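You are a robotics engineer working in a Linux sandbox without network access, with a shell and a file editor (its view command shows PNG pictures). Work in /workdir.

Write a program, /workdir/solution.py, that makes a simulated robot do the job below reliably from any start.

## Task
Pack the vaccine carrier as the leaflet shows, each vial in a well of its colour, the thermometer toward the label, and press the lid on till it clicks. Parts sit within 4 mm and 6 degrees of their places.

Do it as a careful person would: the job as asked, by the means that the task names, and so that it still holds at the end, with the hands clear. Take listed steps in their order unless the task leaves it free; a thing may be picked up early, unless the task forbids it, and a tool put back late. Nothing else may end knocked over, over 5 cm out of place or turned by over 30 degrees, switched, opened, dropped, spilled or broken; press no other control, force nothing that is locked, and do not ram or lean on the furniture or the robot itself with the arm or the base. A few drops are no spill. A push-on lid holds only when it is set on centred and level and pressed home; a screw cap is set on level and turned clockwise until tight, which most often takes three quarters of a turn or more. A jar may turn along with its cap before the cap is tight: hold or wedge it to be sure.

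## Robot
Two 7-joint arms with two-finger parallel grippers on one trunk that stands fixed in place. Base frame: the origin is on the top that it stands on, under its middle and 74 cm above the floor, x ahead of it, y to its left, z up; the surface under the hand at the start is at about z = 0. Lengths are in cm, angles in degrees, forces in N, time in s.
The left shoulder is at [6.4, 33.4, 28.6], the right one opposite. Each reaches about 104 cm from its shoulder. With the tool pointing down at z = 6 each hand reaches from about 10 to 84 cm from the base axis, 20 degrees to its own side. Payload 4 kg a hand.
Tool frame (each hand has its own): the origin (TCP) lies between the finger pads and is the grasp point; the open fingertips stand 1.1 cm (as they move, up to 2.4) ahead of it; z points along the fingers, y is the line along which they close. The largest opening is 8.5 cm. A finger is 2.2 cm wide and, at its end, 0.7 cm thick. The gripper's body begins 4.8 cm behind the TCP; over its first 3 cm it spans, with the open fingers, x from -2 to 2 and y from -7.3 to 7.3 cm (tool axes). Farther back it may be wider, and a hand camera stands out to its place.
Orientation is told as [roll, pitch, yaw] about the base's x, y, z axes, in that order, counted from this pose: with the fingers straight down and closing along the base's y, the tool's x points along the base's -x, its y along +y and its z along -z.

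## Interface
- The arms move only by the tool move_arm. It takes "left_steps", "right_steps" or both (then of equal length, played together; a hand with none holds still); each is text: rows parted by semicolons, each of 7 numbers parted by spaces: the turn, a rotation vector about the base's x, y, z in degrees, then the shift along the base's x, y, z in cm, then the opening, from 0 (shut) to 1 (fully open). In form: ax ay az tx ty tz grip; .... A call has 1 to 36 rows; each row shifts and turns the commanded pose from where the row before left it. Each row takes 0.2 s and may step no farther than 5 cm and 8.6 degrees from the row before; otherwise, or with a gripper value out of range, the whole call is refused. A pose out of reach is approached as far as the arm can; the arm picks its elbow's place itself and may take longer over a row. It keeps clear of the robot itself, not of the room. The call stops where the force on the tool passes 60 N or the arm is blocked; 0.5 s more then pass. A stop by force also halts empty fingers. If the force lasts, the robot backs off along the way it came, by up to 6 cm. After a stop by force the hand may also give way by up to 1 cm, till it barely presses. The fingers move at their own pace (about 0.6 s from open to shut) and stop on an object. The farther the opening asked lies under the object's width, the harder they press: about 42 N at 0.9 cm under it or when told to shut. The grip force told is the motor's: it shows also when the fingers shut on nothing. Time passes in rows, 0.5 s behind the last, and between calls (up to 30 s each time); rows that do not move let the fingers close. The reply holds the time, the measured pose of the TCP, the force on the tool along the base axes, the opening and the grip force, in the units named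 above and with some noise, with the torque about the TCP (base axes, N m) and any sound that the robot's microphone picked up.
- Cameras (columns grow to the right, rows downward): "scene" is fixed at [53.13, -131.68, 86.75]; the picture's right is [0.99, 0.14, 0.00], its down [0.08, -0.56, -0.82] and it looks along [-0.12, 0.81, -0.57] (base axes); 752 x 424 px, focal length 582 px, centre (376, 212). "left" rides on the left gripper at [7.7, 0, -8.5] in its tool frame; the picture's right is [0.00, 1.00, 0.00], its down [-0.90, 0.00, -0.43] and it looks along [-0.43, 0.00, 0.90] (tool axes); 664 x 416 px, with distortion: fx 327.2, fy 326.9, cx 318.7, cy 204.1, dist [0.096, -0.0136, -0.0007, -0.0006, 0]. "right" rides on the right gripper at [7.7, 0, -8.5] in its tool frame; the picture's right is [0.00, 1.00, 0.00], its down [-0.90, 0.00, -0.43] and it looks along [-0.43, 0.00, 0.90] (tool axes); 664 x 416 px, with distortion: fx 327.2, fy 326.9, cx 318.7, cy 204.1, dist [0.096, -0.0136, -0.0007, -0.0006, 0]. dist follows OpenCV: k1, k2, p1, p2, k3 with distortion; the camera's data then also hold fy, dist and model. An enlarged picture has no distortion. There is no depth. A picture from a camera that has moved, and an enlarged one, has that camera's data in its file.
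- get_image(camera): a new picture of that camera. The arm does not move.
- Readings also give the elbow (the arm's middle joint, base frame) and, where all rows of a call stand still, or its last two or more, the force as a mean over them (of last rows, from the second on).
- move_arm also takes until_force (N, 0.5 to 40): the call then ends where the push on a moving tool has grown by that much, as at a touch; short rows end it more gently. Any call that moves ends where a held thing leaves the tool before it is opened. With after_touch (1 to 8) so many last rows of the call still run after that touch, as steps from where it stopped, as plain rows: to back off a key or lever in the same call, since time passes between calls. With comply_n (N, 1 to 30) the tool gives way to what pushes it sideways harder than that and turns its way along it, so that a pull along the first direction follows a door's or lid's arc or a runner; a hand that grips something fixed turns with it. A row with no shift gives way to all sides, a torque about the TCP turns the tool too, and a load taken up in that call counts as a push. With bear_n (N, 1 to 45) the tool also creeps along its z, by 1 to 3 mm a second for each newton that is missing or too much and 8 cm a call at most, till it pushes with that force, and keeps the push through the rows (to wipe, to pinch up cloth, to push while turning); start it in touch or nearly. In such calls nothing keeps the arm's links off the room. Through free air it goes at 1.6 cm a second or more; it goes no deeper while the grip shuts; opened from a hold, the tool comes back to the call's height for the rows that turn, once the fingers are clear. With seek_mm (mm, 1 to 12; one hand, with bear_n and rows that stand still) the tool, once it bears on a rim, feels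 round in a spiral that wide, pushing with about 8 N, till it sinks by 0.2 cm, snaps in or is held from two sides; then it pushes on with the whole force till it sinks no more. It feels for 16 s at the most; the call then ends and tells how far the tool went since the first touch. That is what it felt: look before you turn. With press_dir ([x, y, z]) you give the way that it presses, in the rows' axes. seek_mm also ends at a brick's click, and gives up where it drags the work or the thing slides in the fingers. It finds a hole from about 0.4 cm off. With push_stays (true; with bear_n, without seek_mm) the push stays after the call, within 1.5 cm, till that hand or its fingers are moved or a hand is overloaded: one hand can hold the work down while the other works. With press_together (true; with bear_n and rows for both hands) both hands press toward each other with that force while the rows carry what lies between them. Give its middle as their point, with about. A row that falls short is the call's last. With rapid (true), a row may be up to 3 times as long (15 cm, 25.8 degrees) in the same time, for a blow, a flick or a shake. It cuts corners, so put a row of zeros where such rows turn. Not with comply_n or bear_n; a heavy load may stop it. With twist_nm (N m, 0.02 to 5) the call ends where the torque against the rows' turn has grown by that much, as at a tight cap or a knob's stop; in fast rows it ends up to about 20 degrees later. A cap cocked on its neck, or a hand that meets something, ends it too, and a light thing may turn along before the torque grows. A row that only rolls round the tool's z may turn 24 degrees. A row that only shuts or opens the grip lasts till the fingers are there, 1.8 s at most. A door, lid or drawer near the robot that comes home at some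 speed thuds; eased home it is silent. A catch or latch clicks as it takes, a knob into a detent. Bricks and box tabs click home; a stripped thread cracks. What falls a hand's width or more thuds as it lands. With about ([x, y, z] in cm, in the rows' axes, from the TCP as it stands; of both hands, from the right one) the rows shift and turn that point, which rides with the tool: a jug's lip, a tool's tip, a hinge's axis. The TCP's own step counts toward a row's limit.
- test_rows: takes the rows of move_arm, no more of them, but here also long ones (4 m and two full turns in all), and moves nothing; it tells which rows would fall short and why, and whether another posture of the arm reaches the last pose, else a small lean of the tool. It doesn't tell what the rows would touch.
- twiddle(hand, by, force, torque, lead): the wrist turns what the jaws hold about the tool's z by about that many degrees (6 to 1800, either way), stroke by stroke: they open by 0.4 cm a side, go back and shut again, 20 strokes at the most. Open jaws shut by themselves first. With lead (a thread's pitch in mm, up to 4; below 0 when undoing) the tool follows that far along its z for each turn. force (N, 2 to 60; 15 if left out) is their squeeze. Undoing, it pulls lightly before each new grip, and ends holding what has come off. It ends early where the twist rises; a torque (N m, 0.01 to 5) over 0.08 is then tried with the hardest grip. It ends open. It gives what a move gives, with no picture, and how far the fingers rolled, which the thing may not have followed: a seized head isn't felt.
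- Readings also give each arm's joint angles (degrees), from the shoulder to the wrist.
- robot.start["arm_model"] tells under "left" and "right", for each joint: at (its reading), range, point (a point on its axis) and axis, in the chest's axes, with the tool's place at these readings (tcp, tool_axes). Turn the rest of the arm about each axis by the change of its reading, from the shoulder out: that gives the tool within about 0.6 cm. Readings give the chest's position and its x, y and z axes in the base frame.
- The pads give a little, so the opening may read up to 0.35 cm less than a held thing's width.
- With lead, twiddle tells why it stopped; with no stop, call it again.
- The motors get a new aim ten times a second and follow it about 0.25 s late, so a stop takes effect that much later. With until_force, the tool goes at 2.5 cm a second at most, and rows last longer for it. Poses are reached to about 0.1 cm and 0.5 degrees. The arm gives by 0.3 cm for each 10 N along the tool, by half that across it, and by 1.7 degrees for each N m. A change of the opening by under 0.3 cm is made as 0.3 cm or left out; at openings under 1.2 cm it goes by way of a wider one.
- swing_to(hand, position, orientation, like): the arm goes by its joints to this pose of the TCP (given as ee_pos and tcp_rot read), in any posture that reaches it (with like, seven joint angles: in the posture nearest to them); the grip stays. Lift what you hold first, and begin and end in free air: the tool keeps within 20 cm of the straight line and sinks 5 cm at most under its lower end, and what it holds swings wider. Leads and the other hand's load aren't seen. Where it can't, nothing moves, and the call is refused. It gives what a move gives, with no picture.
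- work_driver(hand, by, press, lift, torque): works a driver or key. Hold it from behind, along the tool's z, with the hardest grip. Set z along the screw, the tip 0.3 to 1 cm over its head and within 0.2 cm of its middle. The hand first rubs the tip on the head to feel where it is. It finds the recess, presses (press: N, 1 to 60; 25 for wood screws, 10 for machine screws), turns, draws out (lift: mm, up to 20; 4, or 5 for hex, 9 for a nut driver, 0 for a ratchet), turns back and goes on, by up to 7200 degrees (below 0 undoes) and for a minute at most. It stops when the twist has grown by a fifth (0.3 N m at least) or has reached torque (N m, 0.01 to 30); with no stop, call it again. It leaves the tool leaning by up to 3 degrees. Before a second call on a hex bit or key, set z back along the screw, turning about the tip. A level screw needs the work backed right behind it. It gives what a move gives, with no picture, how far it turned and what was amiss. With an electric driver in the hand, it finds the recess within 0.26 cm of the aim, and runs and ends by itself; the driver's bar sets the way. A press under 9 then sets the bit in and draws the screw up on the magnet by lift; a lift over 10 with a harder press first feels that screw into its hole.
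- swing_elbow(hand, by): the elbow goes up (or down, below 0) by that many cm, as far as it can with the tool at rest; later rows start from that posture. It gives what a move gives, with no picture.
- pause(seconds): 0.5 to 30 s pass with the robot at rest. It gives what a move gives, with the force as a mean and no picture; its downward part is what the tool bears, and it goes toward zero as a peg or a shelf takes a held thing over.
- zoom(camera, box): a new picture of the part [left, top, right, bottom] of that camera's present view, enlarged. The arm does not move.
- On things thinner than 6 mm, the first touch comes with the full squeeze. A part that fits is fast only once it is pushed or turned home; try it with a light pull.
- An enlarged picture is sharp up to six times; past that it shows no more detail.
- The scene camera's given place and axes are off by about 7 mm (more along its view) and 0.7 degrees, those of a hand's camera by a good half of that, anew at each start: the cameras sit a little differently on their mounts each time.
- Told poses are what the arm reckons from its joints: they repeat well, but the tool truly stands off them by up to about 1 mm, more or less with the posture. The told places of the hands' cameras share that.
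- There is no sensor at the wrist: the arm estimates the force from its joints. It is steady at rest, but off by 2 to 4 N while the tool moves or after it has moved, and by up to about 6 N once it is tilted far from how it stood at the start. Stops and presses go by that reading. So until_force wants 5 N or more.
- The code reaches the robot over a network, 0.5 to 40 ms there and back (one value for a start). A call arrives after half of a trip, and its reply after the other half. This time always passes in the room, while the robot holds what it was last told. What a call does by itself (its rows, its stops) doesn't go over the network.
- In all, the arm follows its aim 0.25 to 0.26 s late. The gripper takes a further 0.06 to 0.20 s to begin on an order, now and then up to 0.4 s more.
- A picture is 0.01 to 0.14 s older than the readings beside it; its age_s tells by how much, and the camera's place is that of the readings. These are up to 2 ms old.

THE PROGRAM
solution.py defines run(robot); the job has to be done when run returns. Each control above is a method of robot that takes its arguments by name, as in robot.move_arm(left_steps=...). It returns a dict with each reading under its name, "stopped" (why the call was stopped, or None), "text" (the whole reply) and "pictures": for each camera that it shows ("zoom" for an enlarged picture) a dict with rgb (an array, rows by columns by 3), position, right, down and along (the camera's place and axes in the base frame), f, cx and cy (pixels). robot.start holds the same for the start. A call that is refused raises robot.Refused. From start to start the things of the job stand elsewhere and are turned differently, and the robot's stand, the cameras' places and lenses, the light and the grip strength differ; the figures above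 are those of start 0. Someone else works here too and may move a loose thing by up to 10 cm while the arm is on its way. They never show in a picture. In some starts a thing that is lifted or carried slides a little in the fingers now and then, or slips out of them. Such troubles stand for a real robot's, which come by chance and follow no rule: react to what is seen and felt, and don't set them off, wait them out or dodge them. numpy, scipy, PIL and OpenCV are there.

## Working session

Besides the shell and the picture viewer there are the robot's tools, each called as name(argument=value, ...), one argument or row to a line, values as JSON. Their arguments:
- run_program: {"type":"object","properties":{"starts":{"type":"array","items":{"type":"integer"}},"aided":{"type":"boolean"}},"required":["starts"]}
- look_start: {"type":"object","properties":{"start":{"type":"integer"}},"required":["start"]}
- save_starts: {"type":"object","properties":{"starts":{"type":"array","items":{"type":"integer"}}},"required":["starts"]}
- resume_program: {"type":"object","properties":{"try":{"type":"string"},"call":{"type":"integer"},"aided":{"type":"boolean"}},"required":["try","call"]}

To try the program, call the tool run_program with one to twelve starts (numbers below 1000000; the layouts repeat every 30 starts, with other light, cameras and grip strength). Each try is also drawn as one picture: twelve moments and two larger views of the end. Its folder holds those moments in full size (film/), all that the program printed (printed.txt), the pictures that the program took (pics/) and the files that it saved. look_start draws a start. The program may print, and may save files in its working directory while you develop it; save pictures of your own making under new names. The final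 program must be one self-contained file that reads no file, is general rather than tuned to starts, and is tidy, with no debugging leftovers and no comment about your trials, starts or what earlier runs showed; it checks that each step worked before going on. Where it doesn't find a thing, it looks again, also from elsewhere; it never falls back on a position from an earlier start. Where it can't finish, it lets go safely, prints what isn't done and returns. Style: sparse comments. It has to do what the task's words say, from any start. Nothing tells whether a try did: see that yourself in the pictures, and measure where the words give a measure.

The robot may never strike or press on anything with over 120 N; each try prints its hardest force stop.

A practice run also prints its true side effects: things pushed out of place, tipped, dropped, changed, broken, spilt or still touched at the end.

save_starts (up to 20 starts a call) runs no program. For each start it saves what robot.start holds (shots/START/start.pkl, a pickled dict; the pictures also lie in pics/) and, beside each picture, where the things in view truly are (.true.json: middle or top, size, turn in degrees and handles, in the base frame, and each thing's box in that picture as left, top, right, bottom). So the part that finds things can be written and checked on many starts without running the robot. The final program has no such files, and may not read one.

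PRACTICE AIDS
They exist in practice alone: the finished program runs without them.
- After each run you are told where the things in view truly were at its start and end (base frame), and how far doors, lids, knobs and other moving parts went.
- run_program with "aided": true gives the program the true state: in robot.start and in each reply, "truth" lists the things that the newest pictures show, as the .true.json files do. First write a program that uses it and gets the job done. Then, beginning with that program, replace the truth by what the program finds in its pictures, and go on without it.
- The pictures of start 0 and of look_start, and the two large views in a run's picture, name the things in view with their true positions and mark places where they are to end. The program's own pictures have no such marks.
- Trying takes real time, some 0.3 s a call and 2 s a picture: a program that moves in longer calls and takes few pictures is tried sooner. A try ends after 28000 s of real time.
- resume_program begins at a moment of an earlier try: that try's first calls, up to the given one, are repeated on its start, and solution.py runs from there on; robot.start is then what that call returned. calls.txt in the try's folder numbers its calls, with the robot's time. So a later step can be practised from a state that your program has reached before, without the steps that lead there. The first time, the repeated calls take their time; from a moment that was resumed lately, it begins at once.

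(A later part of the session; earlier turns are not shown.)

```bash
cd /workdir; mkdir -p dev; cat > dev/lay.py <<'E'
import json,pickle,glob,numpy as np
from PIL import Image
for s in range(40):
    d=pickle.load(open(f'shots/{s}/start.pkl','rb'))
    T={}
    for c in ['scene','left','right']:
        for t in json.load(open(f'shots/{s}/pics/000_{c}.true.json'))['things']:
            T[(t['name'],tuple(t['centre']))]=t
    print('---',s,'L',d['left_ee_pos'],'R',d['right_ee_pos'],'cam',d['pictures']['scene']['position'],d['pictures']['scene']['f'],'chest',d['chest position'])
    print('   '+'; '.join(f"{t['name'].replace('vaccine','v').replace('diluent','d')} {t['centre'][0]},{t['centre'][1]} y{t['yaw']:.0f}" for k,t in sorted(T.items())))
E
python3 dev/lay.py
```

```text
--- 0 L [45.95, -2.69, 38.14] R [43.87, -38.63, 27.99] cam [  53.13 -131.68   86.75] 582.5 chest [0.01, 0.01, 28.55]
   carrier lid 43.5,7.6 y-142; d vial 13.7,-27.5 y-5; d vial 22.4,1.5 y18; foam pad 24.0,-42.3 y-159; ice pack 46.6,-50.0 y-49; ice pack 48.8,-23.4 y51; ice pack 53.4,-27.2 y51; ice pack 58.0,-57.1 y-44; ice pack rack 55.7,-29.1 y-39; leaflet 73.3,-18.6 y-53; thermometer 10.7,9.1 y-14; v carrier 31.5,-18.0 y-45; v vial 9.2,2.5 y22; v vial 16.9,14.0 y66; vial insert 13.1,-7.0 y-28
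--- 1 L [45.96, 0.98, 38.13] R [38.79, -49.24, 31.64] cam [ 47.42 -97.21 128.26] 582.5 chest [-0.01, 0.01, 28.58]
   carrier lid 38.0,16.0 y47; d vial 26.8,6.0 y72; foam pad 30.7,-45.7 y-23; ice pack 49.1,-25.0 y53; ice pack 53.8,-28.7 y53; ice pack 58.6,-32.3 y53; ice pack 62.2,-51.4 y76; ice pack rack 56.2,-30.5 y-37; thermometer 11.1,-0.9 y9; v carrier 31.5,-18.0 y-45; v vial 22.6,10.0 y-154; v vial 42.4,-8.2 y-18; vial insert 9.3,-13.3 y-48
--- 2 L [45.8, -3.84, 36.83] R [44.32, -47.27, 27.47] cam [  29.64 -127.42  103.24] 582.5 chest [-0.01, 0.01, 28.57]
   carrier lid 40.1,10.4 y-58; d vial 20.7,-1.6 y-103; d vial 44.0,-8.1 y-158; foam pad 42.0,-34.3 y-40; ice pack 31.9,-44.3 y-163; ice pack 54.4,-28.0 y45; ice pack 58.7,-32.3 y45; ice pack 61.7,-37.8 y46; ice pack rack 56.5,-30.1 y-45; leaflet 73.2,-19.8 y-49; thermometer 11.4,4.9 y-19; v carrier 31.5,-18.0 y-45; v vial 20.3,14.7 y-142; v vial 24.2,17.0 y-48; vial insert 13.9,-10.8 y-40
--- 3 L [45.76, 4.48, 38.1] R [44.49, -31.29, 37.18] cam [ 29.43 -92.74  69.04] 582.5 chest [0.0, -0.02, 28.57]
   carrier lid 44.1,13.3 y-53; d vial 25.5,20.4 y32; d vial 32.7,23.7 y-35; foam pad 23.8,-33.3 y45; ice pack 53.1,-41.0 y-54; ice pack 57.8,-25.3 y52; ice pack 62.5,-29.0 y52; ice pack 67.8,-39.0 y-148; ice pack rack 55.4,-23.4 y-38; leaflet 71.5,-11.8 y-50; thermometer 19.7,11.2 y41; v carrier 31.5,-11.0 y-45; v vial 4.2,22.2 y-133; v vial 9.8,11.6 y162; vial insert 14.5,2.6 y-22
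--- 4 L [45.77, 4.5, 36.75] R [36.56, -27.89, 35.25] cam [  32.25 -100.28  116.63] 582.5 chest [0.01, -0.01, 28.57]
   carrier lid 43.5,8.9 y-44; d vial 11.9,15.9 y50; d vial 17.5,14.3 y-137; foam pad 42.0,-38.0 y-140; ice pack 49.9,-23.5 y43; ice pack 54.0,-27.9 y43; ice pack 58.0,-32.4 y43; ice pack 70.1,-45.5 y61; ice pack rack 56.0,-30.1 y-47; thermometer 10.5,5.3 y34; v carrier 31.5,-18.0 y-45; v vial 25.4,4.0 y175; v vial 25.5,17.5 y-64; vial insert 15.3,-6.2 y-18
--- 5 L [46.0, 0.08, 38.12] R [37.16, -50.51, 32.59] cam [ 68.07 -97.02  66.64] 551.2 chest [0.0, 0.01, 28.58]
   carrier lid 41.9,20.0 y-55; d vial 24.7,12.0 y-164; d vial 38.3,2.2 y162; foam pad 47.3,-32.6 y-160; ice pack 47.5,2.0 y58; ice pack 50.2,-16.2 y47; ice pack 59.0,-24.4 y47; ice pack 61.7,-42.8 y-7; ice pack rack 56.8,-22.4 y-43; leaflet 73.6,-11.6 y-51; thermometer 11.9,6.9 y9; v carrier 31.5,-11.0 y-45; v vial 8.6,10.8 y79; v vial 26.4,-26.0 y136; vial insert 20.1,2.9 y-38
--- 6 L [53.73, 8.21, 31.7] R [49.19, -45.1, 27.96] cam [ 35.76 -96.64  70.23] 575.1 chest [0.01, 0.0, 28.57]
   carrier lid 44.3,14.9 y-50; d vial 17.9,8.5 y78; d vial 25.5,11.6 y-60; foam pad 26.8,-31.3 y-129; ice pack 48.5,-42.3 y-87; ice pack 48.5,-17.6 y45; ice pack 56.9,-26.1 y45; ice pack 65.2,-45.9 y-20; ice pack rack 54.8,-23.9 y-45; leaflet 71.6,-10.5 y-49; thermometer 15.2,17.6 y20; v carrier 31.5,-11.0 y-45; v vial 23.1,6.9 y-25; v vial 34.4,27.7 y92; vial insert 11.6,-17.1 y118
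--- 7 L [45.98, -1.19, 38.14] R [45.69, -51.58, 33.28] cam [-54.8   26.12  89.08] 582.5 chest [-0.01, -0.01, 28.6]
   carrier lid 42.7,9.2 y-43; d vial 13.5,-29.4 y-42; d vial 33.5,22.0 y-4; foam pad 41.5,-40.4 y85; ice pack 50.1,-22.8 y42; ice pack 58.1,-31.7 y42; ice pack 60.1,-49.3 y155; ice pack 67.8,-44.9 y-60; ice pack rack 56.1,-29.5 y-48; leaflet 73.6,-18.6 y-51; thermometer 17.4,12.9 y-4; v carrier 31.5,-18.0 y-45; v vial 24.7,14.8 y180; v vial 53.2,-3.3 y-169; vial insert 13.0,-4.2 y123
--- 8 L [45.95, 1.98, 38.13] R [35.24, -29.66, 36.6] cam [ 37.6  -88.16  88.77] 517.3 chest [-0.01, 0.02, 28.58]
   carrier lid 38.1,17.6 y134; d vial 40.7,-3.8 y68; d vial 51.5,6.4 y45; foam pad 34.1,-44.2 y-62; ice pack 51.2,-46.8 y119; ice pack 54.1,-26.5 y48; ice pack 54.9,-0.3 y66; ice pack 69.4,-48.9 y-7; ice pack rack 56.3,-28.5 y-42; thermometer 19.6,6.8 y-10; v carrier 31.5,-18.0 y-45; v vial 10.4,9.4 y-164; v vial 48.9,-8.5 y-157; vial insert 12.5,-7.7 y-31
--- 9 L [45.85, 3.51, 38.14] R [44.78, -30.81, 28.51] cam [ 55.97 -85.99  83.66] 478.3 chest [0.01, -0.01, 28.58]
   carrier lid 37.2,14.7 y143; d vial 11.9,16.5 y-103; d vial 22.8,-30.4 y-30; foam pad 38.0,-37.7 y128; ice pack 44.0,-50.4 y89; ice pack 50.5,-1.3 y174; ice pack 58.7,-31.6 y46; ice pack 65.3,-48.5 y-149; ice pack rack 56.6,-29.5 y-44; leaflet 73.7,-19.8 y-51; thermometer 8.2,7.6 y17; v carrier 31.5,-18.0 y-45; v vial 24.2,4.7 y-88; v vial 46.9,-8.3 y-54; vial insert 11.7,-6.2 y-45
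--- 10 L [45.56, -6.12, 36.64] R [44.25, -46.2, 30.92] cam [  45.57 -128.84  148.59] 582.5 chest [-0.0, 0.02, 28.57]
   carrier lid 35.2,8.5 y-51; d vial 16.0,14.3 y-124; d vial 56.4,-0.3 y152; foam pad 39.9,-52.9 y58; ice pack 46.9,-26.2 y43; ice pack 51.0,-30.5 y43; ice pack 55.2,-34.9 y43; ice pack 65.8,-45.6 y-8; ice pack rack 53.1,-32.7 y-47; leaflet 70.4,-22.8 y-50; thermometer 13.8,7.4 y42; v carrier 27.9,-21.6 y-45; v vial 16.5,-0.5 y38; v vial 42.8,-16.9 y141; vial insert 10.4,-11.6 y150
--- 11 L [45.55, 6.13, 38.09] R [48.79, -41.63, 30.45] cam [ 58.17 -93.18  73.64] 443.5 chest [-0.01, -0.02, 28.57]
   carrier lid 41.1,10.0 y-51; d vial 8.0,1.3 y-159; d vial 26.8,3.6 y46; foam pad 30.3,-45.6 y-79; ice pack 46.2,-26.7 y38; ice pack 49.9,-31.5 y38; ice pack 57.2,-41.0 y38; ice pack 60.3,-53.7 y-146; ice pack rack 51.7,-33.8 y-52; leaflet 77.4,-23.7 y-53; thermometer 17.4,4.4 y45; v carrier 31.5,-18.0 y-45; v vial 48.6,-14.3 y-19; vial insert 13.0,-7.5 y-47
--- 12 L [54.04, 5.41, 29.92] R [53.91, -43.72, 29.96] cam [  55.57 -150.69  120.07] 582.5 chest [-0.0, -0.01, 28.58]
   carrier lid 43.8,12.6 y42; d vial 8.8,-2.8 y-55; d vial 14.3,17.8 y-150; foam pad 40.2,-41.3 y-71; ice pack 49.0,-25.0 y49; ice pack 53.5,-29.0 y49; ice pack 62.6,-36.9 y49; ice pack 64.5,-51.4 y70; ice pack rack 55.8,-30.9 y-41; leaflet 76.7,-24.5 y-47; thermometer 16.3,0.5 y23; v carrier 31.5,-18.0 y-45; v vial 23.4,17.7 y77; v vial 48.6,-4.9 y133; vial insert 14.2,-9.7 y-43
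--- 13 L [45.75, -4.6, 38.12] R [40.43, -45.08, 36.08] cam [-34.51  18.46  72.22] 546.2 chest [-0.02, 0.0, 28.57]
   carrier lid 40.6,10.0 y-146; d vial 20.7,12.2 y160; d vial 21.8,-1.3 y-6; foam pad 41.0,-34.5 y-38; ice pack 30.5,-39.8 y-70; ice pack 48.2,-41.4 y-150; ice pack 61.0,-49.5 y28; ice pack 63.4,-34.8 y44; ice pack rack 57.2,-28.3 y-46; leaflet 73.6,-18.6 y-51; thermometer 12.9,-0.9 y35; v carrier 31.5,-18.0 y-45; v vial 24.8,19.1 y-124; v vial 26.5,2.4 y64; vial insert 10.9,-12.5 y-34
--- 14 L [54.2, 4.26, 30.69] R [44.4, -31.24, 32.09] cam [-12.69   8.33  87.53] 438.3 chest [-0.01, 0.0, 28.58]
   carrier lid 44.0,11.6 y-137; d vial 12.5,-15.3 y165; d vial 29.3,21.0 y36; foam pad 38.3,-31.7 y-44; ice pack 49.6,-37.0 y-114; ice pack 50.6,-16.7 y38; ice pack 54.3,-21.4 y38; ice pack 58.0,-26.1 y38; ice pack rack 56.1,-23.8 y-52; leaflet 73.0,-11.9 y-52; thermometer 18.9,14.8 y-7; v carrier 31.5,-11.0 y-45; v vial 23.4,9.9 y91; v vial 26.5,15.2 y-138; vial insert 14.4,3.6 y-51
--- 15 L [53.82, 7.37, 29.3] R [43.22, -32.89, 34.46] cam [ 47.58 -92.21  65.54] 508.5 chest [0.0, -0.02, 28.59]
   carrier lid 44.2,13.0 y52; d vial 7.4,18.6 y-57; d vial 28.6,29.1 y-7; foam pad 32.2,-37.7 y174; ice pack 49.6,-18.8 y48; ice pack 54.1,-22.8 y48; ice pack 58.6,-26.7 y48; ice pack 67.5,-39.9 y50; ice pack rack 56.3,-24.7 y-42; leaflet 72.0,-11.4 y-54; thermometer 18.2,7.8 y47; v carrier 31.5,-11.0 y-45; v vial 20.5,13.4 y-41; v vial 27.7,22.0 y2; vial insert 11.5,-5.2 y-56
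--- 16 L [54.29, -0.22, 31.22] R [42.69, -45.93, 37.45] cam [-23.16  -8.84  86.86] 461.1 chest [-0.01, 0.0, 28.58]
   carrier lid 43.5,10.8 y-134; d vial 21.2,5.6 y-178; d vial 22.0,11.8 y77; foam pad 38.3,-49.1 y-85; ice pack 20.4,-39.2 y-159; ice pack 50.1,-21.5 y42; ice pack 62.2,-34.8 y42; ice pack 68.7,-49.1 y168; ice pack rack 56.2,-28.1 y-48; leaflet 73.6,-18.6 y-51; thermometer 16.1,-2.4 y11; v carrier 31.5,-18.0 y-45; v vial 14.7,16.1 y63; v vial 28.7,2.2 y-132; vial insert 8.6,-12.3 y-59
--- 17 L [45.84, 2.66, 36.43] R [43.18, -32.93, 32.78] cam [-62.89  22.2   89.36] 582.5 chest [0.0, -0.01, 28.59]
   carrier lid 45.9,13.8 y-48; d vial 8.3,3.5 y-60; d vial 17.8,18.3 y-128; foam pad 25.2,-34.6 y-139; ice pack 52.6,-18.9 y46; ice pack 55.6,-39.0 y170; ice pack 57.0,-23.0 y46; ice pack 62.9,-50.2 y44; ice pack rack 59.1,-25.1 y-44; leaflet 75.1,-12.9 y-52; thermometer 23.7,17.2 y6; v carrier 35.0,-14.5 y-45; v vial 24.8,3.0 y16; v vial 33.2,22.7 y-54; vial insert 11.9,-8.0 y-38
--- 18 L [45.67, -5.08, 38.18] R [42.81, -61.88, 29.3] cam [  2.62 -90.32  82.2 ] 515.6 chest [0.01, 0.01, 28.59]
   carrier lid 56.7,11.6 y-7; d vial 45.1,-4.9 y65; d vial 63.7,-14.4 y-102; foam pad 24.1,-40.0 y165; ice pack 26.3,-51.8 y-155; ice pack 39.7,-46.1 y-2; ice pack 40.1,-34.1 y-2; ice pack 55.5,-12.9 y112; ice pack rack 39.8,-43.1 y-92; leaflet 58.9,-45.2 y-96; thermometer 36.6,15.6 y-5; v carrier 29.5,-15.0 y-90; v vial 37.9,-0.6 y-75; v vial 48.7,-10.8 y-122; vial insert 20.4,3.4 y173
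--- 19 L [36.57, 8.86, 37.47] R [45.98, -28.92, 35.84] cam [ 45.2  -73.42  91.74] 501.2 chest [0.01, 0.0, 28.59]
   carrier lid 45.9,12.4 y-43; d vial 14.3,12.2 y170; d vial 20.0,-18.7 y142; foam pad 42.9,-34.9 y-31; ice pack 53.2,-19.2 y50; ice pack 54.7,-43.9 y-152; ice pack 59.9,3.8 y18; ice pack 72.7,-44.7 y74; ice pack rack 60.1,-24.9 y-40; leaflet 78.6,-16.1 y-52; thermometer 19.3,10.7 y36; v carrier 35.0,-14.5 y-45; v vial 24.0,17.1 y-92; v vial 29.1,4.2 y4; vial insert 14.3,-6.0 y-44
--- 20 L [54.18, -3.67, 28.77] R [44.8, -60.42, 28.4] cam [-64.71  15.89  97.11] 582.5 chest [0.03, -0.01, 28.57]
   carrier lid 41.3,8.3 y-142; d vial 6.7,12.5 y158; d vial 26.0,17.0 y176; foam pad 37.5,-39.1 y45; ice pack 48.3,-45.0 y-113; ice pack 50.1,-21.8 y42; ice pack 50.9,-29.0 y-140; ice pack 61.0,-51.8 y74; ice pack rack 56.1,-28.5 y-48; leaflet 73.6,-18.6 y-51; thermometer 16.6,3.4 y40; v carrier 31.5,-18.0 y-45; v vial 0.1,12.2 y33; v vial 21.2,-28.9 y171; vial insert 10.3,-7.1 y-54
--- 21 L [45.95, -0.23, 37.93] R [32.66, -32.39, 38.07] cam [-26.99 -93.24 155.86] 582.5 chest [-0.01, -0.0, 28.59]
   carrier lid 55.8,-9.4 y-101; d vial 18.6,15.2 y-134; d vial 56.7,6.4 y-167; foam pad 25.4,-33.6 y-84; ice pack 25.7,-46.1 y-64; ice pack 38.3,-48.1 y-7; ice pack 39.0,-42.2 y-7; ice pack 39.7,-36.2 y-7; ice pack rack 38.6,-45.1 y-97; leaflet 58.6,-45.5 y-96; thermometer 35.6,18.8 y-7; v carrier 29.5,-15.0 y-90; v vial 43.5,12.7 y-169; v vial 49.6,9.1 y177; vial insert 20.0,3.0 y-95
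--- 22 L [43.29, 15.54, 32.95] R [46.83, -27.58, 29.79] cam [  46.17 -107.06  110.2 ] 582.5 chest [0.02, -0.02, 28.59]
   carrier lid 37.3,17.8 y130; d vial 9.7,-18.4 y-124; d vial 23.7,7.2 y35; foam pad 40.9,-29.1 y-102; ice pack 48.6,0.5 y-121; ice pack 50.8,-38.3 y-6; ice pack 54.6,-21.3 y40; ice pack 67.4,-26.6 y-49; ice pack rack 56.5,-23.6 y-50; leaflet 73.6,-11.6 y-51; thermometer 19.4,12.2 y-4; v carrier 31.5,-11.0 y-45; v vial 23.5,-25.5 y100; v vial 58.5,10.9 y28; vial insert 14.1,1.6 y-50
--- 23 L [45.24, 8.03, 31.75] R [44.69, -30.94, 38.1] cam [-91.39  10.34 121.38] 582.5 chest [-0.02, 0.02, 28.56]
   carrier lid 49.1,13.8 y51; d vial 11.3,12.1 y109; d vial 21.6,15.8 y124; foam pad 42.2,-36.5 y142; ice pack 49.8,-16.4 y47; ice pack 54.2,-20.5 y47; ice pack 58.6,-24.6 y47; ice pack 61.1,-42.4 y-133; ice pack rack 56.4,-22.6 y-43; leaflet 73.6,-11.6 y-51; thermometer 21.6,8.7 y32; v carrier 31.5,-11.0 y-45; v vial 33.7,7.1 y-145; v vial 38.2,-25.6 y-140; vial insert 16.0,1.9 y-56
--- 24 L [45.95, -2.12, 36.84] R [48.63, -57.5, 27.26] cam [-74.39  12.09  85.54] 582.5 chest [0.02, -0.01, 28.58]
   carrier lid 40.2,12.3 y48; d vial 18.2,17.0 y-177; d vial 45.9,-7.8 y-23; foam pad 40.4,-36.4 y177; ice pack 53.4,-26.9 y46; ice pack 57.5,4.3 y39; ice pack 57.7,-31.1 y46; ice pack 66.0,-47.2 y50; ice pack rack 55.5,-29.0 y-44; leaflet 72.9,-20.4 y-50; thermometer 28.0,3.9 y-4; v carrier 31.5,-18.0 y-45; v vial 13.1,-24.0 y-127; v vial 20.7,-0.1 y-152; vial insert 9.1,-10.4 y-65
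--- 25 L [46.02, 1.31, 38.15] R [45.76, -48.25, 28.28] cam [-39.    -5.22  67.81] 547.8 chest [-0.0, -0.01, 28.57]
   carrier lid 37.4,12.5 y137; d vial 26.3,-2.7 y31; d vial 45.5,-9.7 y117; foam pad 42.0,-43.6 y76; ice pack 49.4,-23.4 y45; ice pack 52.7,-49.9 y40; ice pack 61.6,-54.0 y76; ice pack 62.1,-36.1 y45; ice pack rack 55.8,-29.8 y-45; leaflet 72.5,-17.9 y-50; thermometer 20.7,7.9 y5; v carrier 31.5,-18.0 y-45; v vial 17.4,20.2 y-148; v vial 18.2,0.3 y-25; vial insert 13.5,-7.7 y-39
--- 26 L [36.93, 7.27, 32.93] R [46.1, -43.35, 32.36] cam [-25.23   5.92  83.58] 501.3 chest [0.01, 0.01, 28.58]
   carrier lid 38.8,18.1 y143; d vial 14.4,7.1 y144; d vial 16.7,17.2 y-76; foam pad 35.3,-41.3 y-11; ice pack 49.0,-45.4 y-151; ice pack 53.2,-20.7 y45; ice pack 57.4,-24.9 y45; ice pack 65.9,-33.4 y45; ice pack rack 59.5,-27.0 y-45; thermometer 25.8,4.4 y17; v carrier 35.0,-14.5 y-45; v vial 28.3,0.4 y156; v vial 48.6,2.2 y175; vial insert 17.4,-6.2 y-30
--- 27 L [45.96, -2.02, 38.16] R [50.39, -54.3, 28.6] cam [-1.51 29.78 94.32] 378.8 chest [-0.0, 0.01, 28.57]
   carrier lid 62.0,-13.3 y178; d vial 44.8,-4.0 y-143; d vial 53.6,15.7 y159; foam pad 24.6,-52.9 y-70; ice pack 17.3,-16.4 y92; ice pack 43.0,-63.9 y6; ice pack 43.0,-47.8 y2; ice pack 43.3,-53.7 y2; ice pack rack 42.9,-44.8 y-88; leaflet 63.7,-51.5 y-97; thermometer 48.7,8.4 y-23; v carrier 34.5,-20.0 y-90; v vial 27.2,17.2 y-139; v vial 50.5,1.6 y73; vial insert 21.7,-1.7 y-90
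--- 28 L [45.7, 4.57, 36.36] R [42.49, -42.09, 33.72] cam [-29.22  11.09  71.26] 498.5 chest [-0.01, 0.01, 28.56]
   carrier lid 41.7,12.9 y-40; d vial 39.6,-5.8 y20; d vial 47.4,-8.9 y122; foam pad 47.9,-43.3 y70; ice pack 50.0,-24.6 y47; ice pack 54.5,-28.7 y47; ice pack 58.9,-32.7 y47; ice pack 63.3,-36.8 y47; ice pack rack 56.7,-30.7 y-43; thermometer 17.3,8.5 y32; v carrier 31.5,-18.0 y-45; v vial 30.6,0.6 y-104; v vial 53.2,0.1 y69; vial insert 14.3,-7.0 y-74
--- 29 L [45.6, 6.15, 36.36] R [46.62, -27.9, 31.01] cam [ 54.22 -91.27  76.71] 453.8 chest [0.0, -0.01, 28.57]
   carrier lid 44.9,12.4 y-45; d vial 14.8,7.0 y-71; d vial 55.1,0.9 y-3; foam pad 49.3,-45.6 y16; ice pack 53.7,-26.8 y-137; ice pack 53.9,-18.6 y40; ice pack 63.8,-50.4 y8; ice pack 65.5,-32.4 y40; ice pack rack 59.7,-25.5 y-50; leaflet 77.1,-15.1 y-51; thermometer 31.0,4.5 y23; v carrier 35.0,-14.5 y-45; v vial 11.6,15.7 y30; v vial 29.4,22.0 y-10; vial insert 15.3,-8.3 y-38
--- 30 L [45.98, -2.4, 38.11] R [33.08, -31.92, 37.03] cam [ 34.78 -86.39  88.99] 454.7 chest [0.0, -0.0, 28.57]
   carrier lid 43.5,7.6 y-142; d vial 13.7,-27.5 y-5; d vial 22.4,1.5 y18; foam pad 24.0,-42.3 y-159; ice pack 46.6,-50.0 y-49; ice pack 48.8,-23.4 y51; ice pack 53.4,-27.2 y51; ice pack 58.0,-57.1 y-44; ice pack rack 55.7,-29.1 y-39; leaflet 73.3,-18.6 y-53; thermometer 10.7,9.1 y-14; v carrier 31.5,-18.0 y-45; v vial 9.2,2.5 y22; v vial 16.9,14.0 y66; vial insert 13.1,-7.0 y-28
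--- 31 L [45.98, 0.8, 38.13] R [46.44, -60.35, 28.49] cam [  31.22 -171.24  103.44] 582.5 chest [-0.01, 0.0, 28.56]
   carrier lid 38.0,16.0 y47; d vial 19.4,-5.4 y-148; d vial 26.8,6.0 y72; foam pad 30.7,-45.7 y-23; ice pack 49.1,-25.0 y53; ice pack 53.8,-28.7 y53; ice pack 58.6,-32.3 y53; ice pack 62.2,-51.4 y76; ice pack rack 56.2,-30.5 y-37; thermometer 11.1,-0.9 y9; v carrier 31.5,-18.0 y-45; v vial 22.6,10.0 y-154; v vial 42.4,-8.2 y-18; vial insert 9.3,-13.3 y-48
--- 32 L [45.68, -5.15, 38.14] R [37.06, -51.91, 35.97] cam [ 75.69 -95.73  71.96] 536.7 chest [-0.0, -0.03, 28.59]
   carrier lid 40.1,10.4 y-58; d vial 20.7,-1.6 y-103; d vial 44.0,-8.2 y-158; foam pad 42.0,-34.3 y-40; ice pack 31.9,-44.3 y-163; ice pack 54.4,-28.0 y45; ice pack 58.7,-32.3 y45; ice pack 61.6,-37.8 y46; leaflet 73.2,-19.8 y-49; thermometer 11.4,4.9 y-19; v carrier 31.5,-18.0 y-45; v vial 20.3,14.7 y-142; v vial 24.2,17.0 y-49; vial insert 13.9,-10.8 y-40
--- 33 L [45.79, 3.9, 38.11] R [38.82, -24.68, 37.94] cam [ 33.19 -91.15  72.04] 565.3 chest [-0.0, 0.0, 28.57]
   carrier lid 44.1,13.3 y-53; d vial 25.5,20.4 y32; d vial 32.7,23.7 y-35; foam pad 23.9,-33.3 y45; ice pack 53.1,-41.0 y-54; ice pack 57.8,-25.3 y52; ice pack 62.5,-29.0 y52; ice pack 67.8,-39.0 y-148; ice pack rack 55.4,-23.4 y-38; leaflet 71.5,-11.8 y-50; thermometer 19.7,11.2 y41; v carrier 31.5,-11.0 y-45; v vial 4.2,22.2 y-133; v vial 9.8,11.6 y162; vial insert 14.5,2.6 y-22
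--- 34 L [45.97, 2.08, 38.08] R [36.19, -28.4, 35.75] cam [  31.31 -120.14   95.7 ] 582.5 chest [0.01, -0.01, 28.57]
   carrier lid 43.5,8.9 y-44; d vial 11.9,15.9 y50; d vial 17.5,14.3 y-137; foam pad 42.0,-38.0 y-140; ice pack 49.9,-23.5 y43; ice pack 54.0,-27.9 y43; ice pack 58.0,-32.4 y43; ice pack 70.1,-45.5 y61; ice pack rack 56.0,-30.1 y-47; thermometer 10.5,5.3 y34; v carrier 31.5,-18.0 y-45; v vial 25.4,4.0 y175; v vial 25.5,17.5 y-64; vial insert 15.3,-6.2 y-18
--- 35 L [54.18, -3.91, 31.3] R [40.73, -47.66, 35.58] cam [-54.36  23.84 108.29] 582.5 chest [-0.0, 0.01, 28.59]
   carrier lid 41.9,20.0 y-55; d vial 24.7,12.0 y-164; d vial 38.3,2.2 y162; foam pad 47.3,-32.6 y-160; ice pack 47.5,2.0 y58; ice pack 50.2,-16.2 y47; ice pack 59.0,-24.4 y47; ice pack 61.7,-42.8 y-7; ice pack rack 56.8,-22.4 y-43; leaflet 73.6,-11.6 y-51; thermometer 11.9,6.9 y9; v carrier 31.5,-11.0 y-45; v vial 8.6,10.8 y79; v vial 26.4,-26.0 y136; vial insert 20.1,2.9 y-38
--- 36 L [45.26, 8.05, 33.39] R [43.84, -31.99, 29.11] cam [-18.24 -11.84  94.03] 510.8 chest [-0.0, 0.01, 28.58]
   carrier lid 44.3,14.9 y-50; d vial 17.9,8.5 y78; d vial 25.5,11.7 y-60; foam pad 26.8,-31.3 y-129; ice pack 48.5,-42.3 y-87; ice pack 48.5,-17.6 y45; ice pack 57.0,-26.1 y45; ice pack 65.2,-45.9 y-20; ice pack rack 54.8,-23.9 y-45; leaflet 71.6,-10.5 y-49; thermometer 15.2,17.6 y20; v carrier 31.5,-11.0 y-45; v vial 23.1,6.9 y-25; v vial 34.4,27.7 y92; vial insert 11.6,-17.1 y118
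--- 37 L [54.3, 1.06, 29.01] R [35.51, -29.17, 34.53] cam [-49.12  -2.35 107.4 ] 582.5 chest [-0.01, 0.0, 28.59]
   carrier lid 42.7,9.2 y-43; d vial 13.5,-29.4 y-42; d vial 33.5,22.0 y-4; foam pad 41.5,-40.4 y85; ice pack 50.1,-22.8 y42; ice pack 58.1,-31.7 y42; ice pack 60.1,-49.3 y155; ice pack 67.8,-44.9 y-60; ice pack rack 56.1,-29.5 y-48; leaflet 73.6,-18.6 y-51; thermometer 17.4,12.9 y-4; v carrier 31.5,-18.0 y-45; v vial 24.7,14.8 y180; v vial 53.2,-3.3 y-169; vial insert 13.0,-4.2 y123
--- 38 L [45.92, 2.83, 37.5] R [48.54, -36.39, 31.69] cam [  62.46 -128.36   92.19] 582.5 chest [0.0, -0.01, 28.57]
   carrier lid 38.1,17.6 y134; d vial 40.7,-3.8 y68; d vial 51.5,6.4 y45; foam pad 34.1,-44.2 y-62; ice pack 51.2,-46.8 y119; ice pack 54.1,-26.5 y48; ice pack 54.9,-0.3 y66; ice pack 69.4,-48.9 y-7; ice pack rack 56.3,-28.5 y-42; leaflet 74.1,-19.3 y-52; thermometer 19.6,6.8 y-10; v carrier 31.5,-18.0 y-45; v vial 10.4,9.4 y-164; v vial 48.9,-8.5 y-157; vial insert 12.5,-7.7 y-31
--- 39 L [45.38, 7.62, 37.74] R [48.68, -34.94, 28.58] cam [  51.39 -162.2   107.82] 582.5 chest [-0.01, 0.0, 28.59]
   carrier lid 37.2,14.7 y143; d vial 11.9,16.5 y-103; d vial 22.8,-30.4 y-30; foam pad 38.0,-37.7 y128; ice pack 44.0,-50.4 y89; ice pack 50.5,-1.3 y174; ice pack 58.7,-31.6 y46; ice pack 65.3,-48.5 y-149; ice pack rack 56.6,-29.5 y-44; leaflet 73.7,-19.8 y-51; thermometer 8.2,7.6 y17; v carrier 31.5,-18.0 y-45; v vial 24.2,4.7 y-88; v vial 46.9,-8.3 y-54; vial insert 11.7,-6.2 y-45
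```

```bash
cd /workdir; cat > dev/mont.py <<'E'
import sys,cv2,numpy as np
def mont(files,cols,out,scale=1.0,labels=None):
    ims=[cv2.imread(f) if isinstance(f,str) else f for f in files]
    ims=[cv2.resize(i,None,fx=scale,fy=scale,interpolation=cv2.INTER_AREA if scale<1 else cv2.INTER_CUBIC) if scale!=1 else i.copy() for i in ims]
    h=max(i.shape[0] for i in ims); w=max(i.shape[1] for i in ims)
    rows=(len(ims)+cols-1)//cols
    M=np.zeros((rows*h,cols*w,3),np.uint8)
    for k,i in enumerate(ims):
        if labels: cv2.putText(i,str(labels[k]),(5,18),cv2.FONT_HERSHEY_SIMPLEX,0.6,(0,255,255),2)
        M[k//cols*h:k//cols*h+i.shape[0],k%cols*w:k%cols*w+i.shape[1]]=i
    cv2.imwrite(out,M)
if __name__=='__main__':
    mont(sys.argv[4:],int(sys.argv[2]),sys.argv[1],float(sys.argv[3]),[f[-22:] for f in sys.argv[4:]])
E
cd dev; python3 -c "
from mont import mont
L=[3,5,7,9,13,14,18,21]
mont([f'../shots/{s}/pics/000_scene.png' for s in L],2,'m1.png',1,L)
L=[16,20,23,27,28,29,11,10]
mont([f'../shots/{s}/pics/000_scene.png' for s in L],2,'m2.png',1,L)
"
```

```text
(no output)
```

View /workdir/dev/m1.png

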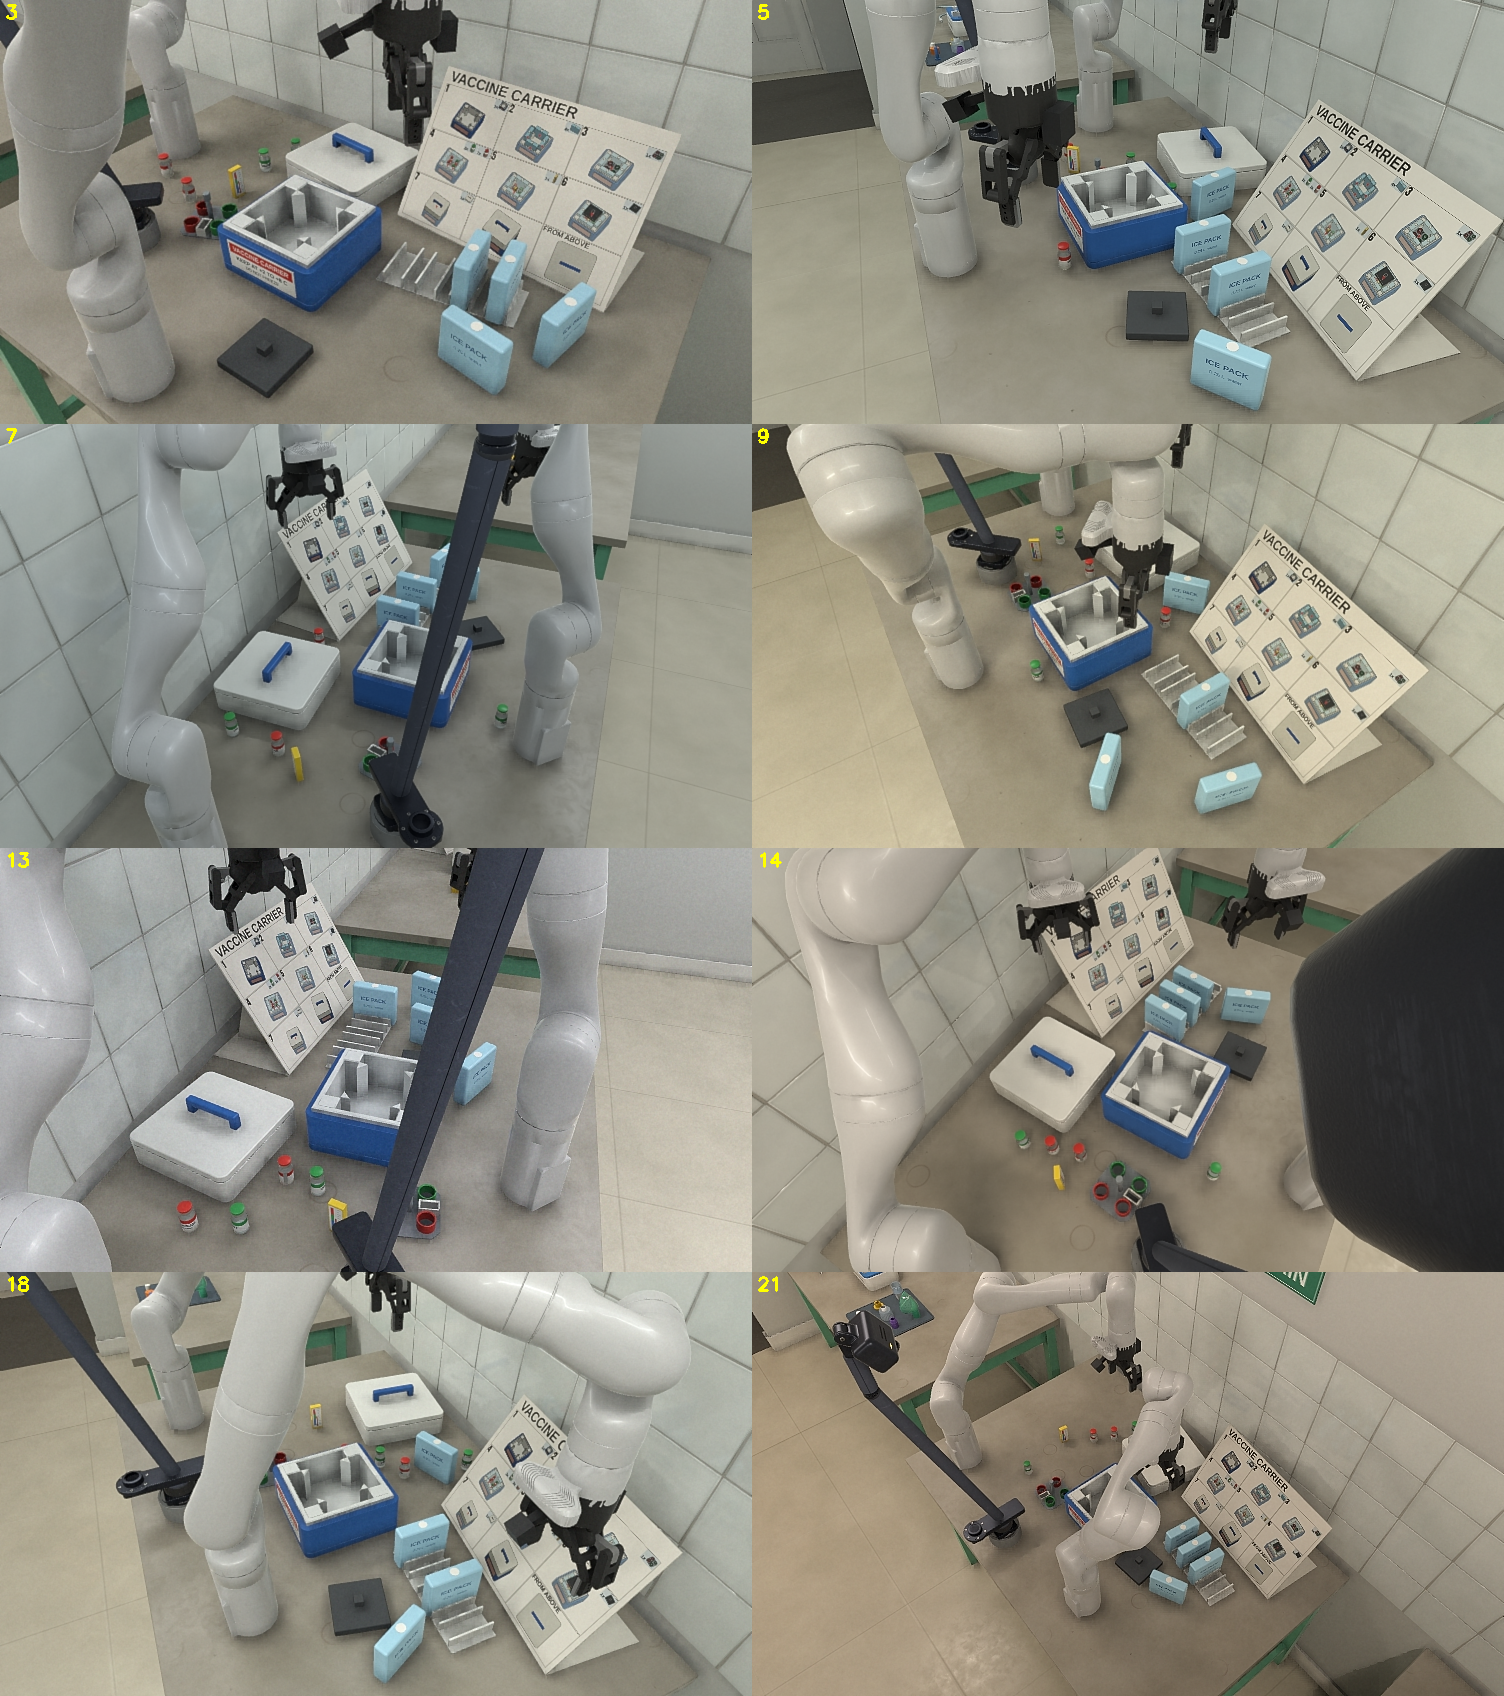

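View /workdir/dev/m2.png

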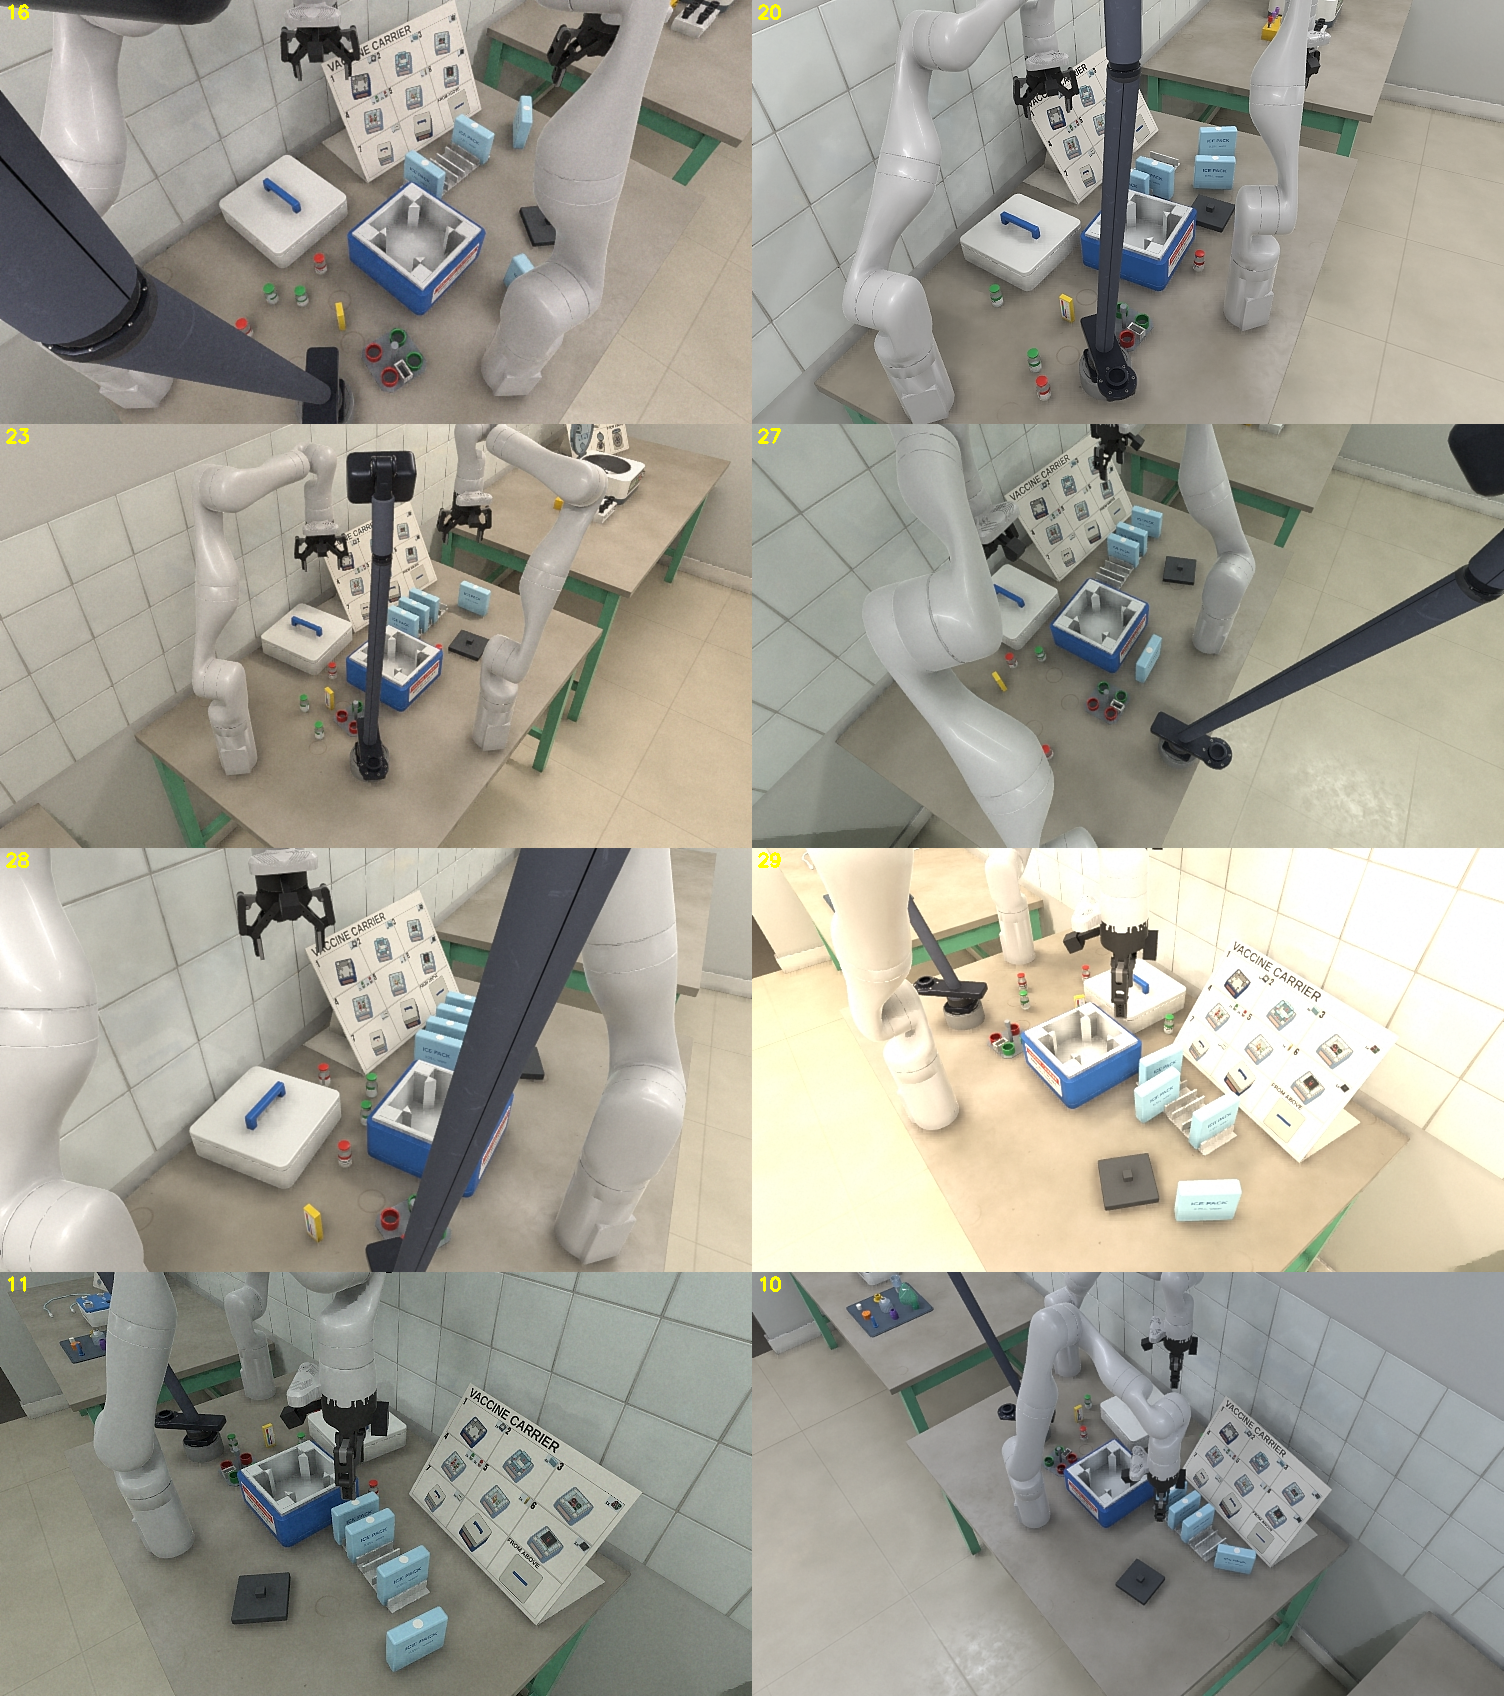

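```bash
cd /workdir; cat > solution.py <<'E'
import numpy as np, cv2
def run(robot):
    def z(name, box):
        r = robot.zoom(camera='scene', box=box)
        p = r['pictures']['zoom']
        print(name, {k:(v if k!='rgb' else v.shape) for k,v in p.items()}, r['text'])
    z('all',[395,60,690,320])
    z('a',[420,80,545,150])
    z('b',[540,110,680,195])
    z('c',[410,130,560,215])
    z('d',[530,170,670,250])
    z('e',[400,185,545,265])
    z('f',[150,130,310,245])
    z('g',[210,165,390,315])
    z('h',[280,115,425,200])
    z('i',[205,310,325,400])
    print(robot.start.get('truth'))
E
```

```text
(no output)
```

run_program(
  starts=[3],
  aided=true,
)

```text
start 3: the program ran to its end; ended at 0 s after 10 calls; force stops 0; side effects: none; picture: runs/004_start3/film.png
truly, at the start (base frame, cm): ice pack middle [67.8, -39.0, 4.8], turned -148.0 degrees; ice pack middle [53.1, -41.0, 4.8], turned -54.0 degrees; ice pack middle [57.8, -25.3, 5.2], turned 52.0 degrees; ice pack middle [62.5, -29.0, 5.2], turned 52.0 degrees; vial insert middle [14.5, 2.6, 3.6], turned -22.0 degrees; vaccine vial middle [9.8, 11.6, 2.5], turned 162.0 degrees; vaccine vial middle [4.2, 22.2, 2.5], turned -133.0 degrees; diluent vial middle [32.7, 23.7, 2.5], turned -35.0 degrees; diluent vial middle [25.5, 20.4, 2.5], turned 32.0 degrees; thermometer middle [19.7, 11.2, 3.4], turned 41.0 degrees; foam pad middle [23.8, -33.3, 1.7], turned 45.0 degrees; carrier lid middle [44.1, 13.3, 4.6], turned -53.0 degrees; ice pack rack middle [55.4, -23.4, 1.3], turned -38.0 degrees; vaccine carrier middle [31.5, -11.0, 4.9], turned -45.0 degrees; leaflet middle [71.5, -11.8, 13.3], turned -50.0 degrees
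truly, at the end (base frame, cm): ice pack middle [67.8, -39.0, 4.8], turned -148.0 degrees; ice pack middle [53.1, -41.0, 4.8], turned -54.0 degrees; ice pack middle [57.8, -25.3, 5.2], turned 52.0 degrees; ice pack middle [62.5, -29.0, 5.2], turned 52.0 degrees; vial insert middle [14.5, 2.6, 3.6], turned -22.0 degrees; vaccine vial middle [9.8, 11.6, 2.5], turned 162.0 degrees; vaccine vial middle [4.2, 22.2, 2.5], turned -133.0 degrees; diluent vial middle [32.7, 23.7, 2.5], turned -35.0 degrees; diluent vial middle [25.5, 20.4, 2.5], turned 32.0 degrees; thermometer middle [19.7, 11.2, 3.4], turned 41.0 degrees; foam pad middle [23.8, -33.3, 1.7], turned 45.0 degrees; carrier lid middle [44.1, 13.3, 4.6], turned -53.0 degrees; ice pack rack middle [55.4, -23.4, 1.3], turned -38.0 degrees; vaccine carrier middle [31.5, -11.0, 4.9], turned -45.0 degrees; leaflet middle [71.5, -11.8, 13.3], turned -50.0 degrees
-0.18  ,  0.    ]), 'down': array([-0.1067, -0.5832, -0.8053]), 'along': array([ 0.145 ,  0.7921, -0.5929]), 'f': 2905.5, 'cx': 493.2, 'cy': 483.9, 'age_s': 0.098, 'rgb': (424, 752, 3)} 4.99 times; it has an f, cx and cy of its own
i {'position': array([ 29.43, -92.74,  69.04]), 'right': array([ 0.9837, -0.18  ,  0.    ]), 'down': array([-0.1067, -0.5832, -0.8053]), 'along': array([ 0.145 ,  0.7921, -0.5929]), 'f': 2744.1, 'cx': 898.9, 'cy': -461.7, 'age_s': 0.071, 'rgb': (424, 752, 3)} 4.71 times; it has an f, cx and cy of its own
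[{'name': 'ice pack', 'centre': [67.8, -39.0, 4.8], 'size': [10.5, 2.8, 9.5], 'yaw': -148.0, 'tilt': 0, 'foot_top_z': [0.0, 9.5]}, {'name': 'ice pack', 'centre': [53.1, -41.0, 4.8], 'size': [10.5, 2.8, 9.5], 'yaw': -54.0, 'tilt': 0, 'foot_top_z': [0.0, 9.5]}, {'name': 'ice pack', 'centre': [57.8, -25.3, 5.2], 'size': [10.5, 2.8, 9.5], 'yaw': 52.0, 'tilt': 0, 'foot_top_z': [0.4, 9.9]}, {'name': 'ice pack', 'centre': [62.5, -29.0, 5.2], 'size': [10.5, 2.8, 9.5], 'yaw': 52.0, 'tilt': 0, 'foot_top_z': [0.4, 9.9]}, {'name': 'vial insert', 'centre': [14.5, 2.6, 3.6], 'size': [10.0, 10.0, 7.2], 'yaw': -22.0, 'tilt': 0, 'foot_top_z': [0.0, 7.2]}, {'name': 'vaccine vial', 'centre': [9.8, 11.6, 2.5], 'size': [2.4, 2.4, 5.0], 'yaw': 162.0, 'tilt': 0, 'foot_top_z': [0.0, 5.0]}, {'name': 'vaccine vial', 'centre': [4.2, 22.2, 2.5], 'size': [2.4, 2.4, 5.0], 'yaw': -133.0, 'tilt': 0, 'foot_top_z': [0.0, 5.0]}, {'name': 'diluent vial', 'centre': [32.7, 23.7, 2.5], 'size': [2.4, 2.4, 5.0], 'yaw': -35.0, 'tilt': 0, 'foot_top_z': [0.0, 5.0]}, {'name': 'diluent vial', 'centre': [25.5, 20.4, 2.5], 'size': [2.4, 2.4, 5.0], 'yaw': 32.0, 'tilt': 0, 'foot_top_z': [0.0, 5.0]}, {'name': 'thermometer', 'centre': [19.7, 11.2, 3.4], 'size': [2.7, 1.2, 6.8], 'yaw': 41.0, 'tilt': 0, 'foot_top_z': [0.0, 6.8]}, {'name': 'foam pad', 'centre': [23.8, -33.3, 1.7], 'size': [10.2, 10.2, 3.4], 'yaw': 45.0, 'tilt': 0, 'foot_top_z': [0.0, 3.4]}, {'name': 'carrier lid', 'centre': [44.1, 13.3, 4.6], 'size': [21.0, 21.0, 9.2], 'yaw': -53.0, 'tilt': 0, 'foot_top_z': [0.0, 9.2]}, {'name': 'ice pack rack', 'centre': [55.4, -23.4, 1.3], 'size': [24.4, 9.0, 2.6], 'yaw': -38.0, 'tilt': 0, 'foot_top_z': [0.0, 2.6]}, {'name': 'vaccine carrier', 'centre': [31.5, -11.0, 4.9], 'size': [21.0, 21.0, 9.7], 'yaw': -45.0, 'tilt': 0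, 'foot_top_z': [0.0, 9.7]}, {'name': 'leaflet', 'centre': [71.5, -11.8, 13.3], 'size': [42.0, 19.3, 26.5], 'yaw': -50.0, 'tilt': 0, 'foot_top_z': [0.0, 26.5]}]
```

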